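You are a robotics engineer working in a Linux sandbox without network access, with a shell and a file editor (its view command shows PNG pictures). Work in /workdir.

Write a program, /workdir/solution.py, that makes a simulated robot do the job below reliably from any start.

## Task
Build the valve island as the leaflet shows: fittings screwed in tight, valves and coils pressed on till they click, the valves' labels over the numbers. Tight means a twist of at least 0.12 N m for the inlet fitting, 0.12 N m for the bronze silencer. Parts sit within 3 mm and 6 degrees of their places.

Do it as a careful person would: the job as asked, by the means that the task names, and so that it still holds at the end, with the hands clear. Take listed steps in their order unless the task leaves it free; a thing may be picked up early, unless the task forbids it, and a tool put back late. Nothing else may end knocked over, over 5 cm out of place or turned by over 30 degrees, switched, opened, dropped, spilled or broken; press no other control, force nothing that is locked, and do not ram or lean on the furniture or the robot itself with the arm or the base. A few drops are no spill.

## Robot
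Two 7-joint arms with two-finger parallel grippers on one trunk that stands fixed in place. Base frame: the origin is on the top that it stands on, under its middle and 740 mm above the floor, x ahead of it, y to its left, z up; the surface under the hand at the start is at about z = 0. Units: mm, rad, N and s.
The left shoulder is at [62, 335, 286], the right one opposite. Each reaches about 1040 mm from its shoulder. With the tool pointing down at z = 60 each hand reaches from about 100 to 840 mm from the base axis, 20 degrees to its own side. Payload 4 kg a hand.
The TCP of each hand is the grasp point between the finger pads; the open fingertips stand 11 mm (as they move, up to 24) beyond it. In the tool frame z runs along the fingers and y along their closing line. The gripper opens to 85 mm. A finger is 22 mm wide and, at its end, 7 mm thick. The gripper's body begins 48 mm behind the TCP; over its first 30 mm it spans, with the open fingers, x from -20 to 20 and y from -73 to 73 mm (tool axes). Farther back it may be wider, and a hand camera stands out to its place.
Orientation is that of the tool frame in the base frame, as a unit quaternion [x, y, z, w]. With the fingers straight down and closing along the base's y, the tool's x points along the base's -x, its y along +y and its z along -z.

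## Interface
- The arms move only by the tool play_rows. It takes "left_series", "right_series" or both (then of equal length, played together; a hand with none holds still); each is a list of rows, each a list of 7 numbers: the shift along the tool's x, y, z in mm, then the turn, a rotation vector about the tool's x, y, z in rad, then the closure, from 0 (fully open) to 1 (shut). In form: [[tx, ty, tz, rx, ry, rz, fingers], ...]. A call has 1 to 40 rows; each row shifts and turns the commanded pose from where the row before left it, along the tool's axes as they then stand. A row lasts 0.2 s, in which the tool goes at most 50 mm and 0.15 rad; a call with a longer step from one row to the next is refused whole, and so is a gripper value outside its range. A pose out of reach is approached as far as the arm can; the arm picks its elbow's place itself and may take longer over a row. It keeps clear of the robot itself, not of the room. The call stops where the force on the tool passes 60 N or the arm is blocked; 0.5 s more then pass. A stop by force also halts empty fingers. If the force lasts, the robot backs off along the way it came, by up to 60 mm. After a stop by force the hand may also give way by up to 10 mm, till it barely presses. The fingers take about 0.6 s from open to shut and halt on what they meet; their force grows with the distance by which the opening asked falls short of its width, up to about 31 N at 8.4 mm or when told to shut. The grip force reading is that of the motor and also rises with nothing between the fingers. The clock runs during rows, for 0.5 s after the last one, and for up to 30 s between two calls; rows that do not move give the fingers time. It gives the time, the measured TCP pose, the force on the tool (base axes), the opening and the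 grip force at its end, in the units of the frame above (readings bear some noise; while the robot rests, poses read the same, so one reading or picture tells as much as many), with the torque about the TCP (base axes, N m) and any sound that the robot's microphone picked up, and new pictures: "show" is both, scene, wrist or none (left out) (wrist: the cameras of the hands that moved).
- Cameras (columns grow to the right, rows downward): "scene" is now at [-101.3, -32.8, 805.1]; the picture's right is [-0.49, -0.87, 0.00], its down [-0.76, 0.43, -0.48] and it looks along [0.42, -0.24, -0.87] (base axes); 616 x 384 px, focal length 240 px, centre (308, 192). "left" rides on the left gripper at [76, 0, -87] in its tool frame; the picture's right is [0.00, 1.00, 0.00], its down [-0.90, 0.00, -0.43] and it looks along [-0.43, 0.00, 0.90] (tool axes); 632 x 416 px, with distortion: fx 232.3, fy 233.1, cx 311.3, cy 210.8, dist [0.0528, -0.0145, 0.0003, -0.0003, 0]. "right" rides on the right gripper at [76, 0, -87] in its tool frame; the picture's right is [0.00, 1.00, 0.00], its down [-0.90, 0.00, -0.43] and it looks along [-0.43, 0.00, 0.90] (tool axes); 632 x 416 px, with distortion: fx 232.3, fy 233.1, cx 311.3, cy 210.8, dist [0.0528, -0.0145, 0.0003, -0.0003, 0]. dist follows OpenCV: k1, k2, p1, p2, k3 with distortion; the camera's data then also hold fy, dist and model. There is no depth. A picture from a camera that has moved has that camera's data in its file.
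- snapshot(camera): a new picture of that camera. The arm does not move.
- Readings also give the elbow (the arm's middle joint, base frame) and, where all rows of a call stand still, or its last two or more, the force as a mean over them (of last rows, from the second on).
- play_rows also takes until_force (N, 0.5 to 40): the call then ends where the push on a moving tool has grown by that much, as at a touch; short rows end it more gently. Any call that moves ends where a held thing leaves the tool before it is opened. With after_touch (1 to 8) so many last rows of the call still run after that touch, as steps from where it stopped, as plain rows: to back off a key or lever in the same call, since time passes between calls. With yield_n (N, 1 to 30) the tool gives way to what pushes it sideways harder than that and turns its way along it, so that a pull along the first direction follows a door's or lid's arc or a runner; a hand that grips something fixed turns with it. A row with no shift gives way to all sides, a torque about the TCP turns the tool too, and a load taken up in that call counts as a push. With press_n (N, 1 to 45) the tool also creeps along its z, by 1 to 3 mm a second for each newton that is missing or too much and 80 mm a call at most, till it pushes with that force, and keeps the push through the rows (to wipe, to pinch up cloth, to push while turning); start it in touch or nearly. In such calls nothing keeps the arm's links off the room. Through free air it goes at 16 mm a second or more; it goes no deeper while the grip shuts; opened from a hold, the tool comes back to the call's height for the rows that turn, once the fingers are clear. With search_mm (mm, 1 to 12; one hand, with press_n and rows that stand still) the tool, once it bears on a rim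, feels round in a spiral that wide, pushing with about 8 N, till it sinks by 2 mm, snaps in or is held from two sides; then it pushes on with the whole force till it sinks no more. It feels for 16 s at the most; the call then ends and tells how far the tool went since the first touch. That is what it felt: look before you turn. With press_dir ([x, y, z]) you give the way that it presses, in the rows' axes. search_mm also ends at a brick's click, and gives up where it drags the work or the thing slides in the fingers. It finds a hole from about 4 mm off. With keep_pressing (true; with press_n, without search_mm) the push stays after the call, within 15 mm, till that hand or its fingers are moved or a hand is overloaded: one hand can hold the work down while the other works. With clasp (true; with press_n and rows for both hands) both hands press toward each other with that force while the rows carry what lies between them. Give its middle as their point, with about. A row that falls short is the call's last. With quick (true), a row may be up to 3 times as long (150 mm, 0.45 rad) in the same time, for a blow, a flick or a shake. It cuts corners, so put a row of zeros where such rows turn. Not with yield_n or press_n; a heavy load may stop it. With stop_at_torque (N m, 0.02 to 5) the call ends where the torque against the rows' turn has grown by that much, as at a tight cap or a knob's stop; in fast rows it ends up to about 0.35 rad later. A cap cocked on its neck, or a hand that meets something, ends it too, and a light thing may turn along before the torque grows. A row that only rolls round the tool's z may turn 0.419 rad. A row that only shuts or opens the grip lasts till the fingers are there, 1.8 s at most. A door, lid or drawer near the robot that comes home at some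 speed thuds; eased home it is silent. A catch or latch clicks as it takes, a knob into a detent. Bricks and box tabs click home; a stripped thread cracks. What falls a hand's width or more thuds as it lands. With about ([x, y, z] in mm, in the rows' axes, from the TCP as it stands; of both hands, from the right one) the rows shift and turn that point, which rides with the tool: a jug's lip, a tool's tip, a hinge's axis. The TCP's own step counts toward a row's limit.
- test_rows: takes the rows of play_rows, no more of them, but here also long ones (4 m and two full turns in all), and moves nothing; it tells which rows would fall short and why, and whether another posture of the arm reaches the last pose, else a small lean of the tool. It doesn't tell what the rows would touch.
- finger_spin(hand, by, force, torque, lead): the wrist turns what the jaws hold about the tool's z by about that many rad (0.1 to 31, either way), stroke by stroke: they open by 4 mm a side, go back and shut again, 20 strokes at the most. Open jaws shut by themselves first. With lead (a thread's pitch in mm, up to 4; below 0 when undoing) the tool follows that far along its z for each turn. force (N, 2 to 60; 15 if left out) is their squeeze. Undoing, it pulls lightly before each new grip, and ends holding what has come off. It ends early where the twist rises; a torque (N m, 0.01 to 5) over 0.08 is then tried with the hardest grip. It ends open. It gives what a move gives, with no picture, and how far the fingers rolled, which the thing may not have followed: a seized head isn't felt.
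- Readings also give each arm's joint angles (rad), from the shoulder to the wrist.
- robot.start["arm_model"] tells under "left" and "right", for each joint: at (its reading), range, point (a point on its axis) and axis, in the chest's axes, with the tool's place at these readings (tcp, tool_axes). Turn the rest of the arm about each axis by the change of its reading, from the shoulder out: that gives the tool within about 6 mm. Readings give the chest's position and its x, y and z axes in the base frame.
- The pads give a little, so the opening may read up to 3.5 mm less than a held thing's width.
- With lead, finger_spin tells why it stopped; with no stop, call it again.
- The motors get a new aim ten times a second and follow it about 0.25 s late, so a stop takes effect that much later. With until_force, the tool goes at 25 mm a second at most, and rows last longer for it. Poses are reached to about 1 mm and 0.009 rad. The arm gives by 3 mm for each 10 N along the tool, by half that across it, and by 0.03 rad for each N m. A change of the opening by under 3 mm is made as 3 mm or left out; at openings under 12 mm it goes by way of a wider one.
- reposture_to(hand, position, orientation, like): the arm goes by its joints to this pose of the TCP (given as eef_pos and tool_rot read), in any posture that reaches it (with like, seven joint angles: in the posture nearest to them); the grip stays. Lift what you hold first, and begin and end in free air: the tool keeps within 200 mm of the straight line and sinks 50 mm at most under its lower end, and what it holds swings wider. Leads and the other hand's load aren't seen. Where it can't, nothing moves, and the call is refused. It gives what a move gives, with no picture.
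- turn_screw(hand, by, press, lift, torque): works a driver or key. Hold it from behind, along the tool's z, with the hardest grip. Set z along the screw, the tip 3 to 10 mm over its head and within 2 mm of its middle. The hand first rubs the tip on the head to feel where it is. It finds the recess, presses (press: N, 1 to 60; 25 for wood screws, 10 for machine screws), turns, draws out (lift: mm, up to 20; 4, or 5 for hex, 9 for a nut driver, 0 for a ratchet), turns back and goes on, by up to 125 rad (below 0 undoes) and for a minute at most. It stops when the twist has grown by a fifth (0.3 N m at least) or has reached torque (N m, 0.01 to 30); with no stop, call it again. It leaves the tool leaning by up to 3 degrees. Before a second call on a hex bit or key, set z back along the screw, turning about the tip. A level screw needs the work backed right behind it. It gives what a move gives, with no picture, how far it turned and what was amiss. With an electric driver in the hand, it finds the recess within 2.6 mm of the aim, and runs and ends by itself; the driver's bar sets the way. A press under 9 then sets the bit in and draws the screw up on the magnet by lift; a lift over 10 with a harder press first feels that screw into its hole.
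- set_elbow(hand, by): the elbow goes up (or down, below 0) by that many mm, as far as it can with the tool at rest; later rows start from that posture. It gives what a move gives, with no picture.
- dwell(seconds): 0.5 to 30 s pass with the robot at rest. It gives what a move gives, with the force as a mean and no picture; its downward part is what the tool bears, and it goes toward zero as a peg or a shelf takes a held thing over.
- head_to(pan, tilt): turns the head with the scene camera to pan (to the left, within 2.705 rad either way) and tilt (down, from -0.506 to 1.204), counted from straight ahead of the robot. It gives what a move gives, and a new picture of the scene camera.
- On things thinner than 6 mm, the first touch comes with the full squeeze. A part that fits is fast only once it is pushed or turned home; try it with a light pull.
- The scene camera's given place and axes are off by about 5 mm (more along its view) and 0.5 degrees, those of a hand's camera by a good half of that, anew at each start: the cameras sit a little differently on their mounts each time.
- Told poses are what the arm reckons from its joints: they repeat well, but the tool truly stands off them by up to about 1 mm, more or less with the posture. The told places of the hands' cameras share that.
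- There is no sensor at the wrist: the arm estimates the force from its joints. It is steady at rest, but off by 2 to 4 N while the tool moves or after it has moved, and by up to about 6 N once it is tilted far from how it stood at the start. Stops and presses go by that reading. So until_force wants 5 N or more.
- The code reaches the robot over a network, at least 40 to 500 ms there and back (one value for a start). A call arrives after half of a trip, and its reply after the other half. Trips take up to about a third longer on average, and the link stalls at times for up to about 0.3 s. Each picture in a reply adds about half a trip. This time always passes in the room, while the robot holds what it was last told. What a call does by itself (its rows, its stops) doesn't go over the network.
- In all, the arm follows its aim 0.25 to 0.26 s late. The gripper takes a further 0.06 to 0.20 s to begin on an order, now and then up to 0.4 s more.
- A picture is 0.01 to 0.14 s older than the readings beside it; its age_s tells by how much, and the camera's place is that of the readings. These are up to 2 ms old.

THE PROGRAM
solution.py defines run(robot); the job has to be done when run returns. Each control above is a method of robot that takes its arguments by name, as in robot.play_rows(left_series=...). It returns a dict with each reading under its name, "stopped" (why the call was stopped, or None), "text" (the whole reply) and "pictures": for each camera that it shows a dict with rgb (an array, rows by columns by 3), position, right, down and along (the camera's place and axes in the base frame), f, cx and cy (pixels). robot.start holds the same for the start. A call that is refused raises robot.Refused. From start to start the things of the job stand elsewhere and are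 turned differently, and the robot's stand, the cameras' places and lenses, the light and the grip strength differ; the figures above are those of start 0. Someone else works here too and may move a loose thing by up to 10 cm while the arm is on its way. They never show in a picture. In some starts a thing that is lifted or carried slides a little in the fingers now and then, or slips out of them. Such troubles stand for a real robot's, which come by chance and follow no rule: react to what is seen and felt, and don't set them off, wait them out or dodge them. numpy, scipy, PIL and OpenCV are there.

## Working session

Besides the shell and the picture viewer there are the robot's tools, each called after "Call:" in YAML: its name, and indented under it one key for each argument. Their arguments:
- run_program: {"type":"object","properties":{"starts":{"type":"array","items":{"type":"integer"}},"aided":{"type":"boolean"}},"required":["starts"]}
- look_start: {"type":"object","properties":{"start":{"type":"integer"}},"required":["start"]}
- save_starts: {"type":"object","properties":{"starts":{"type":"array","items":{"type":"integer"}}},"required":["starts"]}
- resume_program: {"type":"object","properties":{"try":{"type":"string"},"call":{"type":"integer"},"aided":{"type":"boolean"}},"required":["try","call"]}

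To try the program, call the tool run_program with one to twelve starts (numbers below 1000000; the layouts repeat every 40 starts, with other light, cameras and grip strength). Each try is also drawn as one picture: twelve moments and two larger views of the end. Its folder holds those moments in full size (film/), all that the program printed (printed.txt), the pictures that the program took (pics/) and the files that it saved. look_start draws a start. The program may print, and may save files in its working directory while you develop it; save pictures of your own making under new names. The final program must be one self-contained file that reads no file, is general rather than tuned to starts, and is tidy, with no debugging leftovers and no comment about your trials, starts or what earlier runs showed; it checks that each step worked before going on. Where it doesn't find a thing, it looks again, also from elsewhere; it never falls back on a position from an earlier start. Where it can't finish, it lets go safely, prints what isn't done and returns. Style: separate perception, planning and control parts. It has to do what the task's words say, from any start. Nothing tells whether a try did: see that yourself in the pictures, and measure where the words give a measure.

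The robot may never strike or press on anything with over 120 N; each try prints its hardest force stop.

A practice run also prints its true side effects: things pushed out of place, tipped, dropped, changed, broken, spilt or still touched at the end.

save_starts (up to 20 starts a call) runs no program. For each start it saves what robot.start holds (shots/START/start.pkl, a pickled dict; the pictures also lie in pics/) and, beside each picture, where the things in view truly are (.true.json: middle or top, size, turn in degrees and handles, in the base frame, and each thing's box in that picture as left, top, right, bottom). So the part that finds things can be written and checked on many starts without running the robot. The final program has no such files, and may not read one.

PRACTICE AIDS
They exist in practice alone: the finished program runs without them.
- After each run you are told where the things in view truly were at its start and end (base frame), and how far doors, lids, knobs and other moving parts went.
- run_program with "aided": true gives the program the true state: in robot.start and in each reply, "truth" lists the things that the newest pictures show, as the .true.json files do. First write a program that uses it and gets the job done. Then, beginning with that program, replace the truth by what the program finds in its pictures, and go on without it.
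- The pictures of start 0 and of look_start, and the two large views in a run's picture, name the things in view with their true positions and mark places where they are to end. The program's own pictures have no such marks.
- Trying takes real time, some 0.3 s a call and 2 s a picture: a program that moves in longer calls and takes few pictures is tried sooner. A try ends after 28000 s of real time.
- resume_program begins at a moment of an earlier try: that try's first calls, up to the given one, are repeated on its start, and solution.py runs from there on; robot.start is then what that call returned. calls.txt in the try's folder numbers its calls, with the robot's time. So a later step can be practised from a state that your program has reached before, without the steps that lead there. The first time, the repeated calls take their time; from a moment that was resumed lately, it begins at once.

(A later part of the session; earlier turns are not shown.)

```bash
cd /workdir && cat dev/p4_bench.py
```

```text
# --- The bench as it is known ---------------------------------------------------------

CELL, MAP_CORNER, MAP_SIZE = 10.0, np.array([-400.0, -1100.0]), (140, 220)
CELLS = np.dstack([(np.indices(MAP_SIZE).transpose(1, 2, 0) + 0.5) * CELL + MAP_CORNER, np.zeros(MAP_SIZE)])
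LEVELS, TALL, WALL = (25, 50, 80, 120, 170, 230), 290.0, 2000.0
SHARP = 1.75


def map_values(heights, points):
    """What a map of the bench, of any fineness, holds under these points."""
    cell = np.float32(CELL * MAP_SIZE[0] / len(heights))
    rows, columns = (np.clip((points[..., k] - MAP_CORNER[k]) / cell, 0, heights.shape[k] - 1).astype(int)
                     for k in (0, 1))
    return heights[rows, columns]


def draw_heights(heights, things):
    """Raises a map of the bench to the tops of these things."""
    cell = CELL * MAP_SIZE[0] / len(heights)
    pieces = [carry(T, np.vstack([solid.low, solid.high])) for shape, T in things for solid in shape.solids]
    drawn = np.zeros_like(heights)
    for corners in sorted(pieces, key=lambda corners: corners[:, 2].max()):
        outline = np.int32(16 * ((corners[:, :2] - MAP_CORNER) / cell - 0.5))[:, ::-1]
        cv2.fillConvexPoly(drawn, cv2.convexHull(outline.copy()), float(corners[:, 2].max()), shift=4)
    return np.maximum(heights, drawn)


def widened(heights, cells):
    return cv2.dilate(heights, cv2.getStructuringElement(cv2.MORPH_ELLIPSE, (2 * cells + 1,) * 2))


def footprint(things, cells):
    """The cells under these things and within so many cells of them."""
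    return widened(draw_heights(np.zeros(MAP_SIZE, np.float32), things), cells) > 0


def patches(mask, cells):
    """The parts of a map that are at least so many cells across."""
    core = cv2.erode(np.uint8(mask), np.ones((cells, cells)), anchor=(0, 0))
    return cv2.dilate(core, np.ones((cells, cells)), anchor=(cells - 1, cells - 1)) > 0


def filled(heights, cells):
    """A map without its holes and gaps of less than so many cells across."""
    return cv2.morphologyEx(np.float32(heights), cv2.MORPH_CLOSE, np.ones((cells, cells)))


def around(place, reach):
    return np.linalg.norm((CELLS - place)[..., :2], axis=-1) < reach


def shaded(heights, eye, points):
    """Whether anything in a map of heights may stand between the eye and each point."""
    shares = np.linspace(0, 1, 40)[:, None, None] * min(1, TALL / eye[2])
    way = points + shares * (eye - points)
    return (way[..., 2] < map_values(heights, way)).any(0)


class Part:
    """A part as last seen. label is the evidence that its pose has the label at the right end."""

    def __init__(self, seen):
        self.kind, self.pose, self.scale, self.merit = seen.kind, seen.pose, seen.scale, seen.merit
        self.label = 0.0 if self.kind.stems else np.inf
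        self.seat, self.hand, self.grasp = None, None, None
        self.failures, self.label_looks, self.is_vetted = Counter(), 0, False

    @property
    def middle(self):
        return carry(self.pose, self.kind.shape.middle)

    def read_label(self, view):
        """Adds what the picture tells of a valve's ends; returns whether the pose had to be turned round."""
        if self.kind.stems:
            evidence = label_evidence if len(self.kind.stems) == 2 else stem_evidence
            self.label = min(self.label, 1.5) + evidence(view, self.kind, self.pose)
        if self.label >= 0:
            return False
        self.pose, self.label = self.pose @ turn(Z, np.pi), -self.label
        return True

    def overlaps(self, kind, T):
        corners = carry(inverse(self.pose) @ T, np.vstack([kind.shape.skin, kind.shape.middle]))
        return np.mean(self.kind.shape.depth(corners) < 1.0) > 0.1


class Bench:
    """The manifold, the rack and the parts, and maps of the rest.

    For each cell, ceiling is how high anything there may stand, bare whether the mat showed
    there at the last look, seen whether any look is still good, and sharpness that look's mm per pixel.
    """

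    def __init__(self, robot_body):
        self.robot_body = robot_body
        self.manifold, self.rack, self.parts, self.lost = None, None, [], set()
        self.ceiling = np.float32(TALL * (CELLS[..., 0] > 0))
        self.bare, self.seen = np.zeros(MAP_SIZE, bool), CELLS[..., 0] < 0
        self.sharpness = np.full(MAP_SIZE, np.inf)

    def fixtures(self):
        return [(shape, T) for shape, T in ((MANIFOLD, self.manifold), (RACK, self.rack)) if T is not None]

    def things(self, without=None):
        return self.fixtures() + [(part.kind.shape, part.pose) for part in self.parts if part is not without]

    def loose(self, kind=None):
        return [part for part in self.parts if not (part.seat or part.hand) and kind in (None, part.kind)]

    def unsure(self):
        return [part for part in self.loose() if part.merit < 0.25]

    def held(self):
        return next((part for part in self.parts if part.hand), None)

    def missing(self):
        return list(NEEDED - Counter(part.kind for part in self.parts))

    def is_filled(self, seat):
        return any(part.seat is seat for part in self.parts)

    def rack_places(self):
        """Where a fitting stands in each hole of the rack."""
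        return [] if self.rack is None else [self.rack @ shift(*hole, RACK_TOP - THREAD) for hole in RACK_HOLES]

    def clutter(self):
        """The heights of the big things that have no part in the job."""
        rest = np.where(footprint(self.things() + self.robot_body, 1), np.float32(0), self.ceiling)
        return filled(rest * widened(np.uint8(patches(rest > 0, 6)), 2), 3)

    def searched_area(self):
        """Where loose parts may lie: round the manifold, on the mat or not seen yet."""
        mat = filled(self.bare, 9) > 0
        near = (np.abs(carry(inverse(self.manifold), CELLS)[..., :2]) < (480, 620)).all(-1)
        return near & (mat & (self.clutter() == 0) | ~self.seen) & ~footprint(self.robot_body, 1)

    def strays(self):
        """Where something small lies that is not yet known."""
        if self.manifold is None:
            return np.zeros(MAP_SIZE, bool)
        unknown = (self.ceiling > 0) & self.searched_area() & ~footprint(self.things() + self.robot_body, 2)
        return patches(unknown, 2)

    def sighted_strays(self):
        return self.strays() & self.seen

    def unexplained(self):
        return self.strays() | patches(self.searched_area() & ~self.seen, 2)

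    def obstacles(self):
        """The heights of all that is not a known thing, with a wall well short of the mat's far edge."""
        heights = np.maximum(self.clutter(), np.minimum(self.ceiling, 50) * self.strays())
        heights[CELLS[..., 0] > CELLS[self.bare, 0].max(initial=700) - 70] = WALL
        return heights

    def carve(self, view):
        """Updates the maps. Where the mat shows behind a point, nothing stands as high as that point."""
        clear, covered = (change(view.paints["mat"], np.ones((3, 3))) for change in (cv2.erode, cv2.dilate))

        def shown(points):
            steep = unit(view.eye - points)[..., 2] > 0.25
            steep[steep] = view.shows(view.on_bench(points[steep]))
            return steep

        showing, pixels = shown(CELLS), view.project(CELLS)
        bare = showing & (sample(clear, pixels) > 0.6)
        new = showing & self.bare & (sample(covered, pixels) < 0.15) & (view.scale(CELLS) < 4)
        new[new] = ~shaded(widened(self.clutter(), 1), view.eye, CELLS[new])
        self.bare, self.seen = (self.bare | bare) & ~new, self.seen | showing
        self.ceiling[new], self.ceiling[bare] = TALL, 0
        for level in LEVELS:
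            higher = self.ceiling > level
            points = CELLS[higher] + level * Z
            free = (sample(clear, view.project(points)) > 0.6) & shown(points)
            self.ceiling[higher] = np.where(free, level, self.ceiling[higher])

    def absorb(self, view):
        """Learns from a hand's picture; returns the loose parts that it bears out."""
        view.things = self.things()
        if self.rack is None:
            self.find_rack(view)
        confirmed, doubted = self.recheck(view)
        view.things = self.fixtures() + [(part.kind.shape, part.pose) for part in self.parts if part not in doubted]
        self.carve(view)
        confirmed += self.discover(view, doubted)
        view.things = self.things()
        for part in confirmed:
            part.read_label(view)
        near = (view.scale(CELLS) < SHARP) & view.frames(CELLS, 20)
        near[near] = view.shows(CELLS[near])
        self.sharpness[near] = np.minimum(self.sharpness[near], view.scale(CELLS[near]))
        return confirmed

    def find_rack(self, view):
        rough, score = find_block(view, RACK, view.eye, 300)
        if score > 0.7 and view.scale(rough[:3, 3]) < SHARP:
            T, support = fit_block(view, RACK, rough)
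            self.rack = T if support > 0.52 else None

    def recheck(self, view):
        """Sorts the loose parts that should show into those that do and those in doubt."""
        confirmed, doubted = [], []
        for part in self.loose():
            if view.scale(part.middle) > SHARP or not view.frames(part.middle, 12):
                continue
            seen = Sighting(view, part.kind, part.pose)
            if seen.share > 0.5 and (seen.scale < 1.1 * part.scale or not seen.credible):
                seen = sight(view, part.kind, part.pose)
                seen = polished(view, seen) if seen.merit < 0.6 else seen
                if seen.credible:
                    part.pose, part.scale, part.merit = seen.pose, seen.scale, seen.merit
            if seen.credible:
                confirmed.append(part)
            elif seen.share > 0.7 and seen.paint < 0.3:
                self.forget(part)
            elif seen.share > 0.7:
                doubted.append(part)
        return confirmed, doubted

    def forget(self, part):
        """Drops a part that is no longer where it was; the bench round it wants a new look."""
        self.parts = [other for other in self.parts if other is not part]
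        self.lost.add(part.kind)
        region = around(part.middle, 150) & self.searched_area()
        self.sharpness[region], self.seen[region] = np.inf, False

    def lift(self, part):
        """Notes that the place where a part lay is free."""
        self.ceiling[footprint([(part.kind.shape, part.pose)], 2) & (self.clutter() == 0)] = 0

    def is_possible(self, seen):
        """Whether a sighting keeps out of the bench and the manifold, and but for its holes out of the rack."""
        points = carry(seen.pose, seen.kind.shape.skin)
        sunk = (points[:, 2] < -4) | (MANIFOLD.depth(carry(inverse(self.manifold), points)) < -4)
        if self.rack is not None and not in_rack(seen.pose):
            sunk |= RACK.depth(carry(inverse(self.rack), points)) < -1.5
        return sunk.mean() < 0.08

    def discover(self, view, doubted):
        """Looks for the parts that are missing or unsure, and drops the entries that they replace."""
        unsure = doubted + self.unsure()
        known = [part for part in self.parts if part not in unsure and not part.hand]
        kinds = [kind for kind in NEEDED if kind in self.missing() + [part.kind for part in unsure]]
        if not kinds:
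            return []
        view.things = self.fixtures() + [(part.kind.shape, part.pose) for part in self.parts if part not in unsure]
        taken = draw_heights(np.zeros(np.multiply(MAP_SIZE, 2), np.float32),
                             self.fixtures() + [(part.kind.shape, part.pose) for part in known])
        grid = ground(view.eye, 360, 3, 14)
        allowed = ((view.scale(grid) < SHARP) & (map_values(taken, grid) == 0)
                   & map_values(self.searched_area(), grid))
        allowed[allowed] = view.shows(grid[allowed]) & ~shaded(self.clutter(), view.eye, grid[allowed])
        pixels = view.project(grid)
        sightings = [best_sighting(view, kind, seed) for kind in kinds
                     for seed in seeds(view, kind, grid, pixels, allowed)[:NEEDED[kind] + 2]]
        sightings += [sight(view, kind, place) for kind, place in product(kinds, self.rack_places())
                      if kind.family == "fitting" and view.scale(place[:3, 3]) < SHARP and view.frames(place[:3, 3])]
        found = []
        sightings = [seen for seen in sightings if seen and seen.convincing and self.is_possible(seen)]
        for seen in sorted(sightings, key=lambda seen: -seen.merit):
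            rivals = [part for part in self.parts if not part.hand and part.overlaps(seen.kind, seen.pose)
                      or part.kind is seen.kind and NEEDED[seen.kind] == 1]
            if all(part in doubted or part in unsure and part.merit < seen.merit for part in rivals):
                found.append(Part(seen))
                found[-1].failures = sum((part.failures for part in rivals), Counter())
                self.parts = [part for part in self.parts if part not in rivals] + found[-1:]
        return found

    def paint_clusters(self, views, kind, centre):
        """The places about a centre where pictures from different sides all show the paint of a kind's mark."""
        cells, paint = np.stack([ground(centre, 120, 4, z) for z in range(10, 100, 4)]), kind.mark.paint
        alike = [(part.kind.shape, part.pose) for part in self.parts if part.kind.mark.paint == paint]
        alike += [(shape, T) for shape, T in self.fixtures() if shape.solids[0].paint == paint]
        hull, places = np.ones(cells.shape[:-1]), []
        for view in map(copy, views):
            view.things = alike
            hull *= view.likelihood(paint, view.project(cells)) * view.shows(view.on_bench(cells))
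        hull = gaussian_filter(hull, 1.2)
        while hull.max() > 0.12 and len(places) < 5:
            place = cells.reshape(-1, 3)[hull.argmax()]
            for _ in range(3):
                near = np.linalg.norm(cells - place, axis=-1) < kind.shape.radius
                place = np.average(cells[near], 0, hull[near] ** 2)
            hull[near] = 0
            places.append(place)
        return places

    def discover_fallen(self, views, kind, centre):
        """Looks in pictures from different sides for a part that has fallen on to the things about a place.

        A part of the manifold's own paint is sought all over the deck, by its edges.
        """
        places, reach = self.paint_clusters(views, kind, centre), 12
        sightings = [sight_anyhow(views, kind, place) for place in places]
        if kind.mark.paint == MANIFOLD.solids[0].paint:
            places, reach = [centre + y * self.manifold[:3, 1] for y in (-55, 0, 55)], 30
        sightings += [sight_on_deck(views, kind, place, reach) for place in places
                      if place[2] > DECK and MANIFOLD.depth(carry(inverse(self.manifold), (*place[:2], DECK))) < 15]
        best = best_of(seen for seen in sightings if seen.credible and seen.merit > 0.2 and seen.edge > 0.35
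                       and self.is_possible(seen) and not any(part.overlaps(kind, seen.pose) for part in self.parts))
        if best:
            self.parts.append(Part(best))
            for view in views:
                self.parts[-1].read_label(view)


def locate_seat(view, bench, shape):
    """The pose of the manifold or the rack as this picture has it, so that the hand's own errors cancel."""
    T = bench.manifold if shape is MANIFOLD else bench.rack
    pieces = [(view, shape, np.eye(4))]
    pieces += [(view, part.kind.shape, part.seat.place) for part in bench.parts
               if shape is MANIFOLD and part.seat and part.kind.family == "valve"]

    def fitted(start):
        return refine(pieces, lambda values: start @ twist((*values[:2], 0, 0, 0, values[2])),
                      (1.5, 1.5, 0.005), (2.5, 2, 1.5))

    def support(fit):
        return sum(edge_fits(view, piece, fit @ place).sum() for _, piece, place in pieces)

    return max(map(fitted, [T] + likeliest_near(view, shape, T)), key=support)


def locate_in_hand(view, kind, tool, grasp):
    """A held part's pose, seeing whether it has slid or tipped between the pads.

    One picture tells little of a small part's distance, so its shift is put down to a slide
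    along the fingers. A part counts as tipped only where that fits clearly better.
    """
    view, shape, is_small = copy(view), kind.shape, kind.family != "valve"
    view.robot, view.things = [(finger_outline(grasp.width), tool)], []
    expected = tool @ inverse(grasp.tool)
    gripped = best_roll(view, kind, expected)
    pivot = pose(tool[:3, :3], carry(gripped, shape.middle))

    def slid(motion):
        return pivot @ twist(motion) @ inverse(pivot) @ gripped

    def motion_of(T):
        moved = inverse(pivot) @ T @ inverse(gripped) @ pivot
        return np.r_[moved[:3, 3], rotation_between(np.eye(4), moved)]

    def best_fit(tips):
        trials = np.array([slid((x, 0, z, 0, tip, 0)) for x, z, tip in lattice((9, 0.75), (10, 2), (tips, 5 * DEG))])
        fits = [refine([(view, shape, np.eye(4))], lambda values: slid(motion_of(start) + values),
                       (2, 0.4, 2, 0.001, 0.001 + tips / 6, 0.001), (3, 2, 1.5, 1.2))
                for start in [gripped] + likeliest(view, shape, gripped, trials, 4)]
        return max((edge_support(view, shape, T) - np.linalg.norm(motion_of(T)[:3] / (40, 40, 50)) - tips / 3,
                    tuple(motion_of(T))) for T in fits)

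    rolls_instead = is_small and abs(grasp.tool[2, 1]) > 0.7
    x, y, z, _, tip, _ = max(map(best_fit, [0] if rolls_instead else [0, 20 * DEG]))[1]
    if is_small:
        across = unit(np.cross(carry(inverse(tool), pivot[:3, 3]) - HAND_CAMERA[:3, 3], Y))
        likely = across * (1, 0, 5)
        x, _, z = likely * ((x, y, z) @ across) / (likely @ across)
    return slid((x, y, z, 0, tip, 0)) @ inverse(gripped) @ expected
```

```bash
cd /workdir && cat dev/p5_plan.py
```

```text
# ======================================================================================
# Planning
# ======================================================================================

# --- Grasps ---------------------------------------------------------------------------

Grasp = namedtuple("Grasp", "tool width gap toll fits")
"""The tool's pose in a part's frame and the part's width there.

gap is how much wider the fingers come in, toll how much the grasp is shunned,
and fits whether the part can be fitted from it.
"""

HOVER = 65.0
STEEPEST = np.cos(66 * DEG)
WIDE_GAP, NARROW_GAP = 16, 7
HEXAGON_GRIP, HEXAGON_WIDTH, SLIGHT_LEAN = THREAD + 3, 23, 3
INVERTED_LEANS = (125, 145, 180)
YAWS = [turn(Z, yaw * DEG) for yaw in range(0, 360, 30)]


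def pinches(frame, leans, span, depth, width, toll=0.0, fitting=()):
    """Grasps that close along the frame's y on what reaches over a span of its z.

    The hand leans from z towards x, with its camera on either side. The pads stay within
    the span and go no further than depth beyond the axis. From the fitting leans the part can be fitted.
    """
    grasps = []
    for lean, camera in product(leans, (1, -1)):
        sine, cosine = np.sin(lean * DEG), np.cos(lean * DEG)
        approach = -X * sine - Z * cosine
        height = span[0] + 11 * abs(sine) if lean <= 90 else span[1] - 11 * sine
        tip = X * np.sign(lean) * min(11 * abs(cosine) - depth, 0) + Z * height
        tool = frame @ aim(approach, camera * np.cross(Y, -approach), tip - approach * finger_reach(width))
        grasps.append(Grasp(tool, width, WIDE_GAP, toll + (lean / 30) ** 2 * (lean in fitting), lean in fitting))
    return grasps


def valve_grasps(stems):
    """By the sides of its body, by a stem, and from its top to its base."""
    grasps = [grasp for lean in (0, 15, -15, 30, -30)
              for grasp in pinches(np.eye(4), [lean], (15 - abs(lean) / 5, None), 11, 20, fitting=[lean])]
    for x, side in product(stems, (1, -1)):
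        frame, span = shift(x) @ turn(Z, side * 90 * DEG), (VALVE_TOP + 1.5, None)
        grasps += pinches(frame, (25, 35, 45, 55, 65), span, 8, 9) + pinches(frame, (0, 78, 90), span, 8, 9, 0.5)
    for x, side in product((0, -15, -30) if len(stems) == 1 else (0,), (1, -1)):
        frame = shift(x, 0, VALVE_TOP / 2) @ turn(X, side * 90 * DEG)
        grasps += pinches(frame, (0, 25, -25, 45, -45), (-7, None), 11, 26, abs(x) / 30)
    return grasps


def all_round(grasps):
    """Grasps of a round part, each from every side from which it is not the same."""
    return [grasp._replace(tool=yaw @ grasp.tool) for k, yaw in enumerate(YAWS) for grasp in grasps
            if abs(grasp.tool[2, 2]) < 0.9999 or k < len(YAWS) / 2]


def coil_grasps():
    """From any side as it stands on either end, and across its axis as it lies."""
    span = (2, COIL_HEIGHT - 2)
    standing = [grasp for lean in (0, 15, 30, 45)
                for grasp in pinches(np.eye(4), [lean], (7 - lean / 12, None), 11, 22, fitting=(0, 15, 30))]
    return (all_round(standing + pinches(np.eye(4), INVERTED_LEANS, span, 9, 22, 0.5))
            + pinches(np.eye(4), (55, 65, 90), span, 9, 22, 0.5))


def fitting_grasps(head):
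    """By the hexagon, and for want of room by the head, by the thread or from end to end."""
    length, head_width = head.high[0, 2], round(2 * head.low[0, 0])
    standing = [grasp for lean in (0, 15, 30) for grasp in pinches(
        np.eye(4), [lean], (HEXAGON_GRIP - lean / 15, None), 11, HEXAGON_WIDTH, fitting=[0])]
    standing += pinches(np.eye(4), [SLIGHT_LEAN], (HEXAGON_GRIP, None), 11, HEXAGON_WIDTH, 3.0, fitting=[SLIGHT_LEAN])
    grasps = all_round(standing + pinches(np.eye(4), INVERTED_LEANS, (THREAD + 1.5, 30), 9, HEXAGON_WIDTH))
    grasps += pinches(np.eye(4), (35, 45, 55, 65, 90), (THREAD + 1.5, 30), 9, HEXAGON_WIDTH)
    grasps += pinches(np.eye(4), (45, 65, 90), (22, None), 6, head_width, 1.5)
    grasps += pinches(np.eye(4), (92, 115, 135), (None, THREAD - 1), 8, 12, 2.5)
    ends = aim(X, Y, length / 2 * Z)
    return grasps + pinches(ends, (0, 15, -15, 30, -30, 45, -45), (-6, None), 11, round(length), 1.5)


@lru_cache(maxsize=None)
def grasps_of(kind):
    """The plain grasps, and for cramped places the same narrower, shallower or to one side."""
    plain = {"valve": lambda: valve_grasps(kind.stems), "coil": coil_grasps,
             "fitting": lambda: fitting_grasps(kind.shape.solids[-1])}[kind.family]()
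    shifts = [(0, 0), (0, 5)] if kind.family == "valve" else [(0, 0), (6, 0), (-6, 0), (0, 5)]
    return plain + [Grasp(grasp.tool @ shift(aside, 0, -back), grasp.width, NARROW_GAP,
                          grasp.toll + 2 + (abs(aside) + back) / 6, False)
                    for grasp, (aside, back) in product(plain, shifts)]


def style_of(kind, grasp):
    """What tells grasps apart, but for the side from which they take a round part."""
    return (*grasp.tool[slice(3) if kind.family == "valve" else 2].round(2).flat, grasp.gap)


def grasp_frame(kind, T):
    """A part's pose without the roll that makes no odds: a round part lies with its x axis up."""
    if kind.family == "valve":
        return T
    return aim(T[:3, 2], Z if rest_of(T) == "lying" else X, T[:3, 3])


def narrowed(part, width):
    """A held part's grasp once the fingers have closed further, as from a fitting's hexagon on to its head."""
    along = (9 if width > 14 else -9) * (part.kind.family == "fitting")
    return part.grasp._replace(tool=shift(z=along) @ part.grasp.tool, width=round(width))


def regrasped(part, tool):
    """A held part's grasp as it has come out. A part that has tipped much cannot be fitted from it."""
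    held, limit = inverse(part.pose) @ tool, 15 if part.kind.family == "fitting" else 40
    return part.grasp._replace(tool=held, fits=part.grasp.fits and -held[2, 2] > np.cos(limit * DEG))


# --- Free room ------------------------------------------------------------------------

def surface(solids, spacing):
    points = [point for solid in solids for point, _, _ in solid.skin(spacing)]
    points += [a + share * (b - a) for solid in solids for a, b, *_ in solid.edges()
               for share in (0, *middles(np.linalg.norm(b - a), spacing), 1)]
    return np.unique(np.round(np.array(points) / 2), axis=0).astype(np.float32) * 2


@lru_cache(maxsize=None)
def hand_points(opening, spacing=25):
    """Points over the hand's surface, closer together on the fingertips."""
    tips = fingers(opening, [(11, (0, 7), (0, 12))])
    corners = np.vstack([ring for solid in tips for ring in (solid.low, solid.high)])
    return np.vstack([surface(hand_solids(opening) + CAMERA_BODY, spacing), surface(tips, spacing / 2), corners])


@lru_cache(maxsize=None)
def grasping_points(width, gap):
    """Points over the room that the hand takes as it comes in along its axis and shuts."""
    hand, shut = hand_points(width + gap, 12), hand_points(width, 12)
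    return np.vstack([shut[shut[:, 2] > 10]] + [hand - back * Z for back in (0, HOVER / 2, HOVER)])


@lru_cache(maxsize=None)
def part_points(kind):
    return surface(kind.shape.solids, 12)


def load_points(kind, grasp):
    """Points over the hand and the part that it holds."""
    return np.vstack([hand_points(grasp.width), carry(inverse(grasp.tool), part_points(kind))])


Route = namedtuple("Route", "rise postures drop")
"""Straight up by rise, from posture to posture by the joints, and straight down by drop."""

STANCES = [(swivel, wrist) for wrist in (1, -1) for swivel in (0, 0.35, -0.35, 0.7, -0.7)]
MARGIN, LEAST_MARGIN, LOWEST_WAY = 15, 3, 60


def sweep(start, goal):
    """How far the joint that turns most has to turn."""
    return np.abs(goal - start).max(-1)


class Room:
    """The room over the bench as one arm finds it: what it can reach, and by which way."""

    def __init__(self, arm, obstacles, things):
        self.arm, self.floors = arm, {}
        fine = draw_heights(cv2.resize(obstacles, None, fx=5, fy=5, interpolation=cv2.INTER_NEAREST), things)
        tall = cv2.resize(widened(obstacles * (obstacles > 100), 2), None, fx=5, fy=5, interpolation=cv2.INTER_NEAREST)
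        self.exact, self.close = np.uint16(fine), np.uint16(np.maximum(widened(fine, 1), tall))
        self.coarse = cv2.dilate(fine, np.ones((5, 5)))[2::5, 2::5].copy()
        self.for_links = widened(self.coarse, 5) + 55

    def fits(self, tool, points, barely=False):
        points = carry(tool, points)
        return bool((points[:, 2] > map_values(self.exact if barely else self.close, points)).all())

    def low_links(self, joints):
        """For each posture, at how many points the links come too near to something."""
        axes = self.arm.forward(joints)[1]
        spans = [(axes[:, 1], axes[:, 3], (0.5, 0.65, 0.8)), (axes[:, 3], axes[:, 5], (0, 0.2, 0.4, 0.6, 0.8)),
                 (axes[:, 5], axes[:, 6], (0, 0.3, 0.6))]
        points = np.array([a + share * (b - a) for a, b, shares in spans for share in shares])
        return (points[..., 2] < map_values(self.for_links, points)).sum(0)

    def passes(self, start, goal, points, margin=MARGIN):
        """Whether hand, load and links keep clear between two postures, or steadily get clear."""
        if margin not in self.floors:
            self.floors[margin] = np.maximum(widened(self.coarse, margin // 10) + margin, LOWEST_WAY)
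        joints = np.linspace(start, goal, 2 + int(np.abs(goal - start) @ (18, 18, 14, 14, 9, 9, 4)))
        tools = np.float32(self.arm.forward(joints)[0])
        points = np.float32(points) @ tools[:, :3, :3].swapaxes(1, 2) + tools[:, None, :3, 3]
        low = (points[..., 2] < map_values(self.floors[margin], points)).sum(1) + self.low_links(joints)
        return not low[-1] and bool((np.diff(low) <= 0).all())

    def postures(self, moves):
        """For each short move (a few tool poses), the cost and the postures of its best stance."""
        count, length = moves.shape[:2]
        best, postures = np.full(count, np.inf), np.zeros((count, length, 7))
        for swivel, wrist in STANCES:
            toll = 0.8 * swivel ** 2 + 0.6 * (wrist < 0)
            open_ = np.flatnonzero(best > toll)
            joints = self.arm.backward(moves[open_].reshape(-1, 4, 4), swivel, wrist).reshape(-1, length, 7)
            slack = np.minimum(joints - self.arm.limits[:, 0], self.arm.limits[:, 1] - joints).min(1)
            bent = np.abs(joints[..., [3, 5]]).min(1)
            cost = toll + (np.maximum(1 - slack / 0.45, 0) ** 2).sum(1) * 2 + np.maximum(1 - bent / 0.45, 0).sum(1)
            sound = (slack > 0.025).all(1) & (np.ptp(joints, axis=1) < 0.9).all(1) & (bent[:, 0] > 0.2)
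            better = sound & (cost < best[open_])
            best[open_[better]], postures[open_[better]] = cost[better], joints[better]
        return best, postures

    def lifts(self, joints):
        """The heights to which the tool can go straight up, each with its posture."""
        heights = np.array([0, 40, 90, 160, 240, 330])
        tool = self.arm.forward(joints)[0][0]
        ways = self.arm.backward(np.array([raised(tool, height) for height in heights]),
                                 self.arm.swivel(joints), np.sign(joints[5]))
        ways = joints + ways - ways[0]
        sound = (sweep(ways[:-1], ways[1:]) < 0.8) & self.arm.allows(ways[1:], 0.02)
        return [(0, joints)] + list(zip(heights[1:], ways[1:]))[:np.cumprod(sound).sum()]

    def is_open(self, joints, points, barely):
        """Whether a posture can be come to from above."""
        margin = LEAST_MARGIN if barely else MARGIN
        return any(self.passes(high, high, points, margin) for _, high in self.lifts(joints))

    def route(self, start, goal, points, margin=MARGIN):
        """The shortest and lowest way from one posture to another, by way of high ones if need be, or None."""
        firsts, lasts = self.lifts(start), self.lifts(goal)
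        vias = [(0, np.r_[via[:6], (start[6] + goal[6]) / 2]) for via in self.arm.vias]
        heights, postures = map(np.array, zip(*firsts, *vias, *lasts))
        tolls = 0.004 * self.arm.forward(postures)[0][:, 2, 3] + 0.3 * (heights > 0)
        starts, ends = np.arange(len(firsts)), np.arange(len(postures))[-len(lasts):]

        @lru_cache(maxsize=None)
        def passes(a, b):
            return self.passes(postures[a], postures[b], points, margin)

        tolls[starts] += [3 * (not passes(k, k)) for k in starts]
        costs = sweep(postures[:, None], postures) + 0.5 + tolls[:, None] + tolls
        costs[:, starts] = costs[ends] = costs[:, [k for k in ends if not passes(k, k)]] = np.inf
        for _ in range(200):
            totals, before, _ = dijkstra(costs, indices=starts, min_only=True, return_predecessors=True)
            way = [ends[totals[ends].argmin()]]
            if np.isinf(totals[way[0]]):
                break
            while before[way[0]] >= 0:
                way.insert(0, before[way[0]])
            blocked = [(a, b) for a, b in zip(way, way[1:]) if not passes(a, b)]
            if not blocked:
                return Route(heights[way[0]], postures[way], heights[way[-1]])
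            for a, b in blocked:
                costs[a if passes(b, b) else slice(None), b] = np.inf
        return None


# --- What to do next ------------------------------------------------------------------

Trip = namedtuple("Trip", "hand tool posture points load")
"""Where a hand is to go, with points over all that it moves, and the part that it carries."""
Stage = namedtuple("Stage", "seat places tolls")
"""The poses among which a part may be put next, each with a cost of its own."""
Offer = namedtuple("Offer", "cost hand grasp postures")
Transfer = namedtuple("Transfer", "cost hand grasp seat place pick_postures put_postures")
Errand = namedtuple("Errand", "part stages transfer")


def first_of(options):
    """The first of some options that is not None, if there is one."""
    return next(filter(None, options), None)


def stage_of(seat, places):
    """A list with the stage of these poses and tolls, empty if there are none."""
    return [Stage(seat, *map(np.array, zip(*places)))] if places else []


def near_moves(tools):
    """Each tool pose with the poses behind it and above it from which it is come to."""
    return np.stack([tools, tools @ shift(z=-HOVER), shift(z=HOVER) @ tools], 1)


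def is_steep(tools):
    return -tools[..., 2, 2] > STEEPEST


def lean_tolls(tools):
    """What it costs that a tool leans, and that one of its fingers is the lower."""
    return 1.5 * (1 + tools[:, 2, 2]) + 12 * tools[:, 2, 1] ** 2


def in_port(part, transfer):
    """Whether a fitting already stands in the port to which it is to go."""
    offset = part.pose[:3, 3] - transfer.place[:3, 3]
    return bool(transfer.seat) and part.kind.family == "fitting" and (np.abs(offset) < (5, 5, THREAD + 3)).all()


def screwing_pose(tool, fitting):
    """The tool pose for turning a fitting: centred on its hexagon, and leaning no more than slightly."""
    upright = aim(-Z, tool[:3, 0], tool[:3, 3])
    axes = blend(upright, tool, SLIGHT_LEAN * DEG / max(angle_between(upright, tool), SLIGHT_LEAN * DEG))
    return pose(axes[:3, :3], fitting[:3, 3] + HEXAGON_GRIP * Z) @ shift(z=-finger_reach(HEXAGON_WIDTH))


class Planner:
    """Chooses hands, grasps, places and ways, for the bench and the arms as they stand.

    busy is the hand at work; the other one waits in its parked posture.
    """

    def __init__(self, arms, bench, joints, busy):
        self.arms, self.bench, self.joints, self.busy = arms, bench, joints, busy
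        self.obstacles, self.rooms, self.to_come = bench.obstacles(), {}, []

    def after(self, hand, posture):
        """The planner for when that hand has come to that posture."""
        later = copy(self)
        later.joints, later.busy = {**self.joints, hand: posture}, hand
        return later

    def room(self, hand, without=None):
        if (hand, without) not in self.rooms:
            other = next(name for name in HANDS if name != hand)
            posture = self.joints[other] if self.busy is None else self.arms[other].parked(self.joints[other])
            things = self.bench.things(without) + self.bench.robot_body + self.arms[other].outline(posture, 0)
            self.rooms[hand, without] = Room(self.arms[hand], self.obstacles, things + self.to_come)
        return self.rooms[hand, without]

    def effort(self, hand, postures):
        """The cost of getting to these postures, with that of a change of hands."""
        return 0.25 * sweep(self.joints[hand], postures) + 1.2 * (hand != self.busy)

    def route(self, trip, margin=MARGIN):
        return self.room(trip.hand, trip.load).route(self.joints[trip.hand], trip.posture, trip.points, margin)

    def parking(self, hand):
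        posture = self.arms[hand].parked(self.joints[hand])
        return Trip(hand, self.arms[hand].forward(posture)[0][0], posture, hand_points(FULL_OPENING), None)

    def look(self, target, far, facing=None, shun=()):
        """A trip that brings a camera about that far from the target, or None.

        It looks from the side that the target is facing, if given, and not from the sides to shun.
        """
        ray, tools, tolls = unit(HAND_CAMERA[:3, 2] - 0.17 * HAND_CAMERA[:3, 1]), [], []
        for yaw, lean, further in product(YAWS, (0, -20, 20, -35), (1, 1.2, 1.45)):
            T = yaw @ aim(-Z, X) @ turn(Y, lean * DEG)
            back = -T[:3, :3] @ ray
            if facing is None or back @ facing > 0.5:
                tools.append(shift(*(target + back * far * further - carry(T, HAND_CAMERA[:3, 3]))) @ T)
                tolls.append(abs(lean) / 40 + 5 * (further - 1) + 3 * sum(back @ side > 0.8 for side in shun))
        points, trials = hand_points(FULL_OPENING), []
        for hand in HANDS:
            costs, postures = self.room(hand).postures(np.array(tools)[:, None])
            costs += tolls + self.effort(hand, postures[:, 0])
            trials += [(costs[k], Trip(hand, tools[k], postures[k, 0], points, None))
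                       for k in np.flatnonzero(np.isfinite(costs))]

        def sees(trip):
            room, eye = self.room(trip.hand), carry(trip.tool, HAND_CAMERA[:3, 3])
            line = np.linspace(target + 45 * unit(eye - target), eye, 40)
            line = line[map_values(self.bench.seen, line)]
            return room.fits(np.eye(4), line) and room.passes(trip.posture, trip.posture, points)

        trips = (trip for _, trip in sorted(trials, key=lambda trial: trial[0]))
        return next(filter(self.route, islice(filter(sees, trips), 6)), None)

    def spots(self, part, away):
        """Well seen places on the bare mat with room for a part, and how cramped each is."""
        bench = self.bench
        taken = footprint(bench.things(part), 0) | (self.obstacles > 0) | (widened(self.obstacles, 7) > 100)
        taken |= footprint(bench.robot_body, 5) | (CELLS[..., 0] < 90)
        free = bench.bare & bench.searched_area() & (bench.sharpness < SHARP) & ~taken & ~around(part.middle, away)
        room = cv2.distanceTransform(np.uint8(free), cv2.DIST_L2, 5) * CELL
        least, spots = part.kind.shape.radius + 12, []
        worth = np.minimum(room, least + 40) - 0.04 * np.linalg.norm(CELLS - bench.manifold[:3, 3], axis=-1)
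        worth[room < least] = -np.inf
        while len(spots) < 20 and np.isfinite(worth.max()):
            cell = np.unravel_index(worth.argmax(), MAP_SIZE)
            spots.append((CELLS[cell], max(1 - (room[cell] - least) / 40, 0)))
            worth[around(CELLS[cell], 90)] = -np.inf
        return spots

    def stages(self, part, seat, away=0):
        """The part's seat, if given, then the places where it may stand, where it may lie, and stand on its head."""
        kind, bench, stages = part.kind, self.bench, []
        goal, rolls = bench.manifold @ seat.place if seat else part.pose, YAWS[:1 if kind.family == "valve" else None]
        if seat:
            stages += stage_of(seat, [(goal @ roll, 0.0) for roll in rolls])
        for rest in ("upright", "lying", "inverted"):
            rests = [grasp_frame(kind, resting) @ roll for resting in kind.rests if rest_of(resting) == rest
                     for roll in rolls[:None if rest == "lying" else 1]]
            places = self.bench_places(part, rests, goal, away)
            if rest == "upright" and kind.family == "fitting":
                places += [(hole @ yaw, -3.0) for hole, yaw in product(bench.rack_places(), YAWS)]
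            stages += stage_of(None, places)
        return stages

    def bench_places(self, part, rests, goal, away=0):
        """Poses on free spots, each with a toll for being cramped and far from a goal."""
        return [(shift(*spot) @ yaw @ resting, cramped + 0.002 * np.linalg.norm(spot - goal[:3, 3]))
                for (spot, cramped), yaw, resting in product(self.spots(part, away), YAWS, rests)]

    def admits(self, part, hand, grasp, place, postures, gap):
        """Whether hand and arm have room at a place of the part, with the fingers that much wider.

        On the manifold, the fingertips that hold a valve go into the gaps between the stations.
        """
        room, tool, barely = self.room(hand, part), place @ grasp.tool, grasp.gap == NARROW_GAP
        between = part.kind.family == "valve" and grasp.fits and abs(place[2, 3] - DECK) < 3
        return (room.fits(raised(tool, 14 * between), grasping_points(grasp.width, gap), barely)
                and not room.low_links(postures).any()
                and room.is_open(postures[1], hand_points(grasp.width + gap), barely))

    def is_vacant(self, part, place):
        """Whether no other loose part lies at a place, and the mat is bare if it is on the bench."""
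        points = carry(place, part_points(part.kind))
        others = [other for other in self.bench.loose() if other is not part and distance(other.pose, place) < 130]
        return (all(other.kind.shape.depth(carry(inverse(other.pose), points)).min() > 4 for other in others)
                and (points[:, 2].min() > 2.5 or map_values(self.bench.bare, points).all()))

    def offers(self, part, start, stage):
        """The best grasps by which a part can be taken from a pose and might be put at a stage."""
        frame, grasps, offers = grasp_frame(part.kind, start), grasps_of(part.kind), []
        tools = frame @ np.array([grasp.tool for grasp in grasps])
        ups = np.unique(stage.places[:, 2, :3].round(2), axis=0)
        steep = is_steep(tools) & (-ups @ frame[:3, :3].T @ tools[:, :3, 2].T > STEEPEST).any(0)
        chosen = [k for k in np.flatnonzero(steep) if grasps[k].fits or not stage.seat]
        grasps, tools = [grasps[k] for k in chosen], tools[chosen]
        for hand in HANDS if chosen else ():
            costs, postures = self.room(hand, part).postures(near_moves(tools))
            costs += self.effort(hand, postures[:, 1]) + lean_tolls(tools)
            costs += [grasp.toll + 1.5 * part.failures[hand, id(grasp)] for grasp in grasps]
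            styles = Counter()
            for k in np.argsort(costs)[:np.isfinite(costs).sum()]:
                style = style_of(part.kind, grasps[k])
                if styles[style] < 2 and self.admits(part, hand, grasps[k], frame, postures[k], grasps[k].gap):
                    styles[style] += 1
                    offers.append(Offer(costs[k], hand, grasps[k], postures[k]))
                if styles.total() == (8 if stage.seat else 6):
                    break
        return offers

    def transfers(self, part, offers, stage):
        """The transfers to a stage for which there is reach and room, the cheapest first."""
        trials = []
        for cost, hand, grasp, here in offers:
            tools = stage.places @ grasp.tool
            steep = np.flatnonzero(is_steep(tools) & (grasp.fits or not stage.seat))
            costs, postures = self.room(hand, part).postures(near_moves(tools[steep]))
            costs += cost + stage.tolls[steep] + 0.25 * sweep(here[2], postures[:, 2]) + lean_tolls(tools[steep])
            trials += [Transfer(total, hand, grasp, stage.seat, stage.places[k], here, there)
                       for total, k, there in zip(costs, steep, postures) if np.isfinite(total)]
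        for transfer in sorted(trials, key=lambda trial: trial.cost)[:600]:
            if self.has_room(part, transfer):
                yield transfer

    def has_room(self, part, transfer):
        _, hand, grasp, _, place, _, postures = transfer
        return self.admits(part, hand, grasp, raised(place, 1.5), postures, NARROW_GAP) and self.is_vacant(part, place)

    def cheapest(self, part, offers, stages):
        """The cheapest transfer to the last stage, counting the way on through the others, or None."""
        found, tried = [], []
        for transfer in self.transfers(part, offers, stages[-1]):
            cost, hand, grasp, _, place, here, there = transfer
            frame = grasp_frame(part.kind, place)
            if len(stages) > 1 and any(np.allclose(frame, other) for other in tried):
                continue
            tried.append(frame)
            if len(stages) > 1:
                later = self.after(hand, there[1])
                onward = later.cheapest(part, later.offers(part, place, stages[-2]), stages[:-1])
                cost += onward.cost if onward else np.inf
            if np.isfinite(cost) and self.room(hand, part).route(here[2], there[2], load_points(part.kind, grasp)):
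                found.append(transfer._replace(cost=cost))
            if len(found) > 3 * (len(stages) == 2) or len(tried) > 24:
                break
        return min(found, key=lambda transfer: transfer.cost, default=None)

    def transfer(self, part, stages):
        """The transfer that brings a part to the earliest stage that it can, or None."""
        return first_of(self.cheapest(part, self.offers(part, part.pose, stages[k]), stages[:k + 1])
                        for k in range(len(stages)))

    def delivery(self, part, stages):
        """Where a part in the hand goes: as far as can be, else anywhere, at worst as it hangs; None if nowhere."""
        offers = [Offer(0.0, part.hand, part.grasp, np.tile(self.joints[part.hand], (3, 1)))]
        lowest = carry(part.pose @ part.grasp.tool, load_points(part.kind, part.grasp))[:, 2].min()
        hanging = shift(*-part.middle[:2], -lowest) @ part.pose
        resorts = stages[1:] + stage_of(None, self.bench_places(part, [hanging], part.pose))
        choices = [stages[:k + 1] for k in range(len(stages))] + [[stage] for stage in resorts]
        return first_of(self.cheapest(part, offers, chosen) for chosen in choices)

    def removal(self, part):
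        """The errand of putting a part down further off, or None."""
        for stage in self.stages(part, None, away=150):
            transfer = self.transfer(part, [stage])
            if transfer:
                return Errand(part, [stage], transfer)
        return None

    def clearing(self, part):
        """The removal of a loose neighbour of a hemmed-in part, or None."""
        gaps = {other: np.linalg.norm(other.middle - part.middle) for other in self.bench.loose() if other is not part}
        return first_of(self.removal(other) for other in sorted(gaps, key=gaps.get) if gaps[other] < 130)

    def least_cost(self, part, stages):
        return min((offer.cost for stage in stages for offer in self.offers(part, part.pose, stage)), default=np.inf)

    def gets_hemmed_in(self, part):
        """Whether the parts that are fitted before it will make a part much harder to take."""
        turn_comes = max((k for k, seat in enumerate(SEATS) if seat.kind is part.kind), default=0)
        later = copy(self)
        later.rooms = {}
        later.to_come = [(seat.kind.shape, self.bench.manifold @ seat.place) for seat in SEATS[:turn_comes]]
        if all(distance(part.pose, T) > 140 for _, T in later.to_come):
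            return False
        stages = self.stages(part, None)
        return later.least_cost(part, stages) > self.least_cost(part, stages) + 2

    def precaution(self, seat):
        """The removal of a part that is wanted after this seat and would get hemmed in, or None."""
        for part in self.bench.loose():
            is_due = not part.is_vetted and part.kind is not seat.kind
            part.is_vetted = part.kind is not seat.kind
            errand = is_due and self.gets_hemmed_in(part) and self.removal(part)
            if errand:
                return errand
        return None

    def candidates(self, seat, tool):
        """The loose parts for a seat: first those that gave no trouble, lie on the island, stand, and are near."""
        return sorted(self.bench.loose(seat.kind), key=lambda part: (
            part.failures.total() // 2, part.middle[2] < DECK, rest_of(part.pose) != "upright",
            distance(part.pose, tool)))
```

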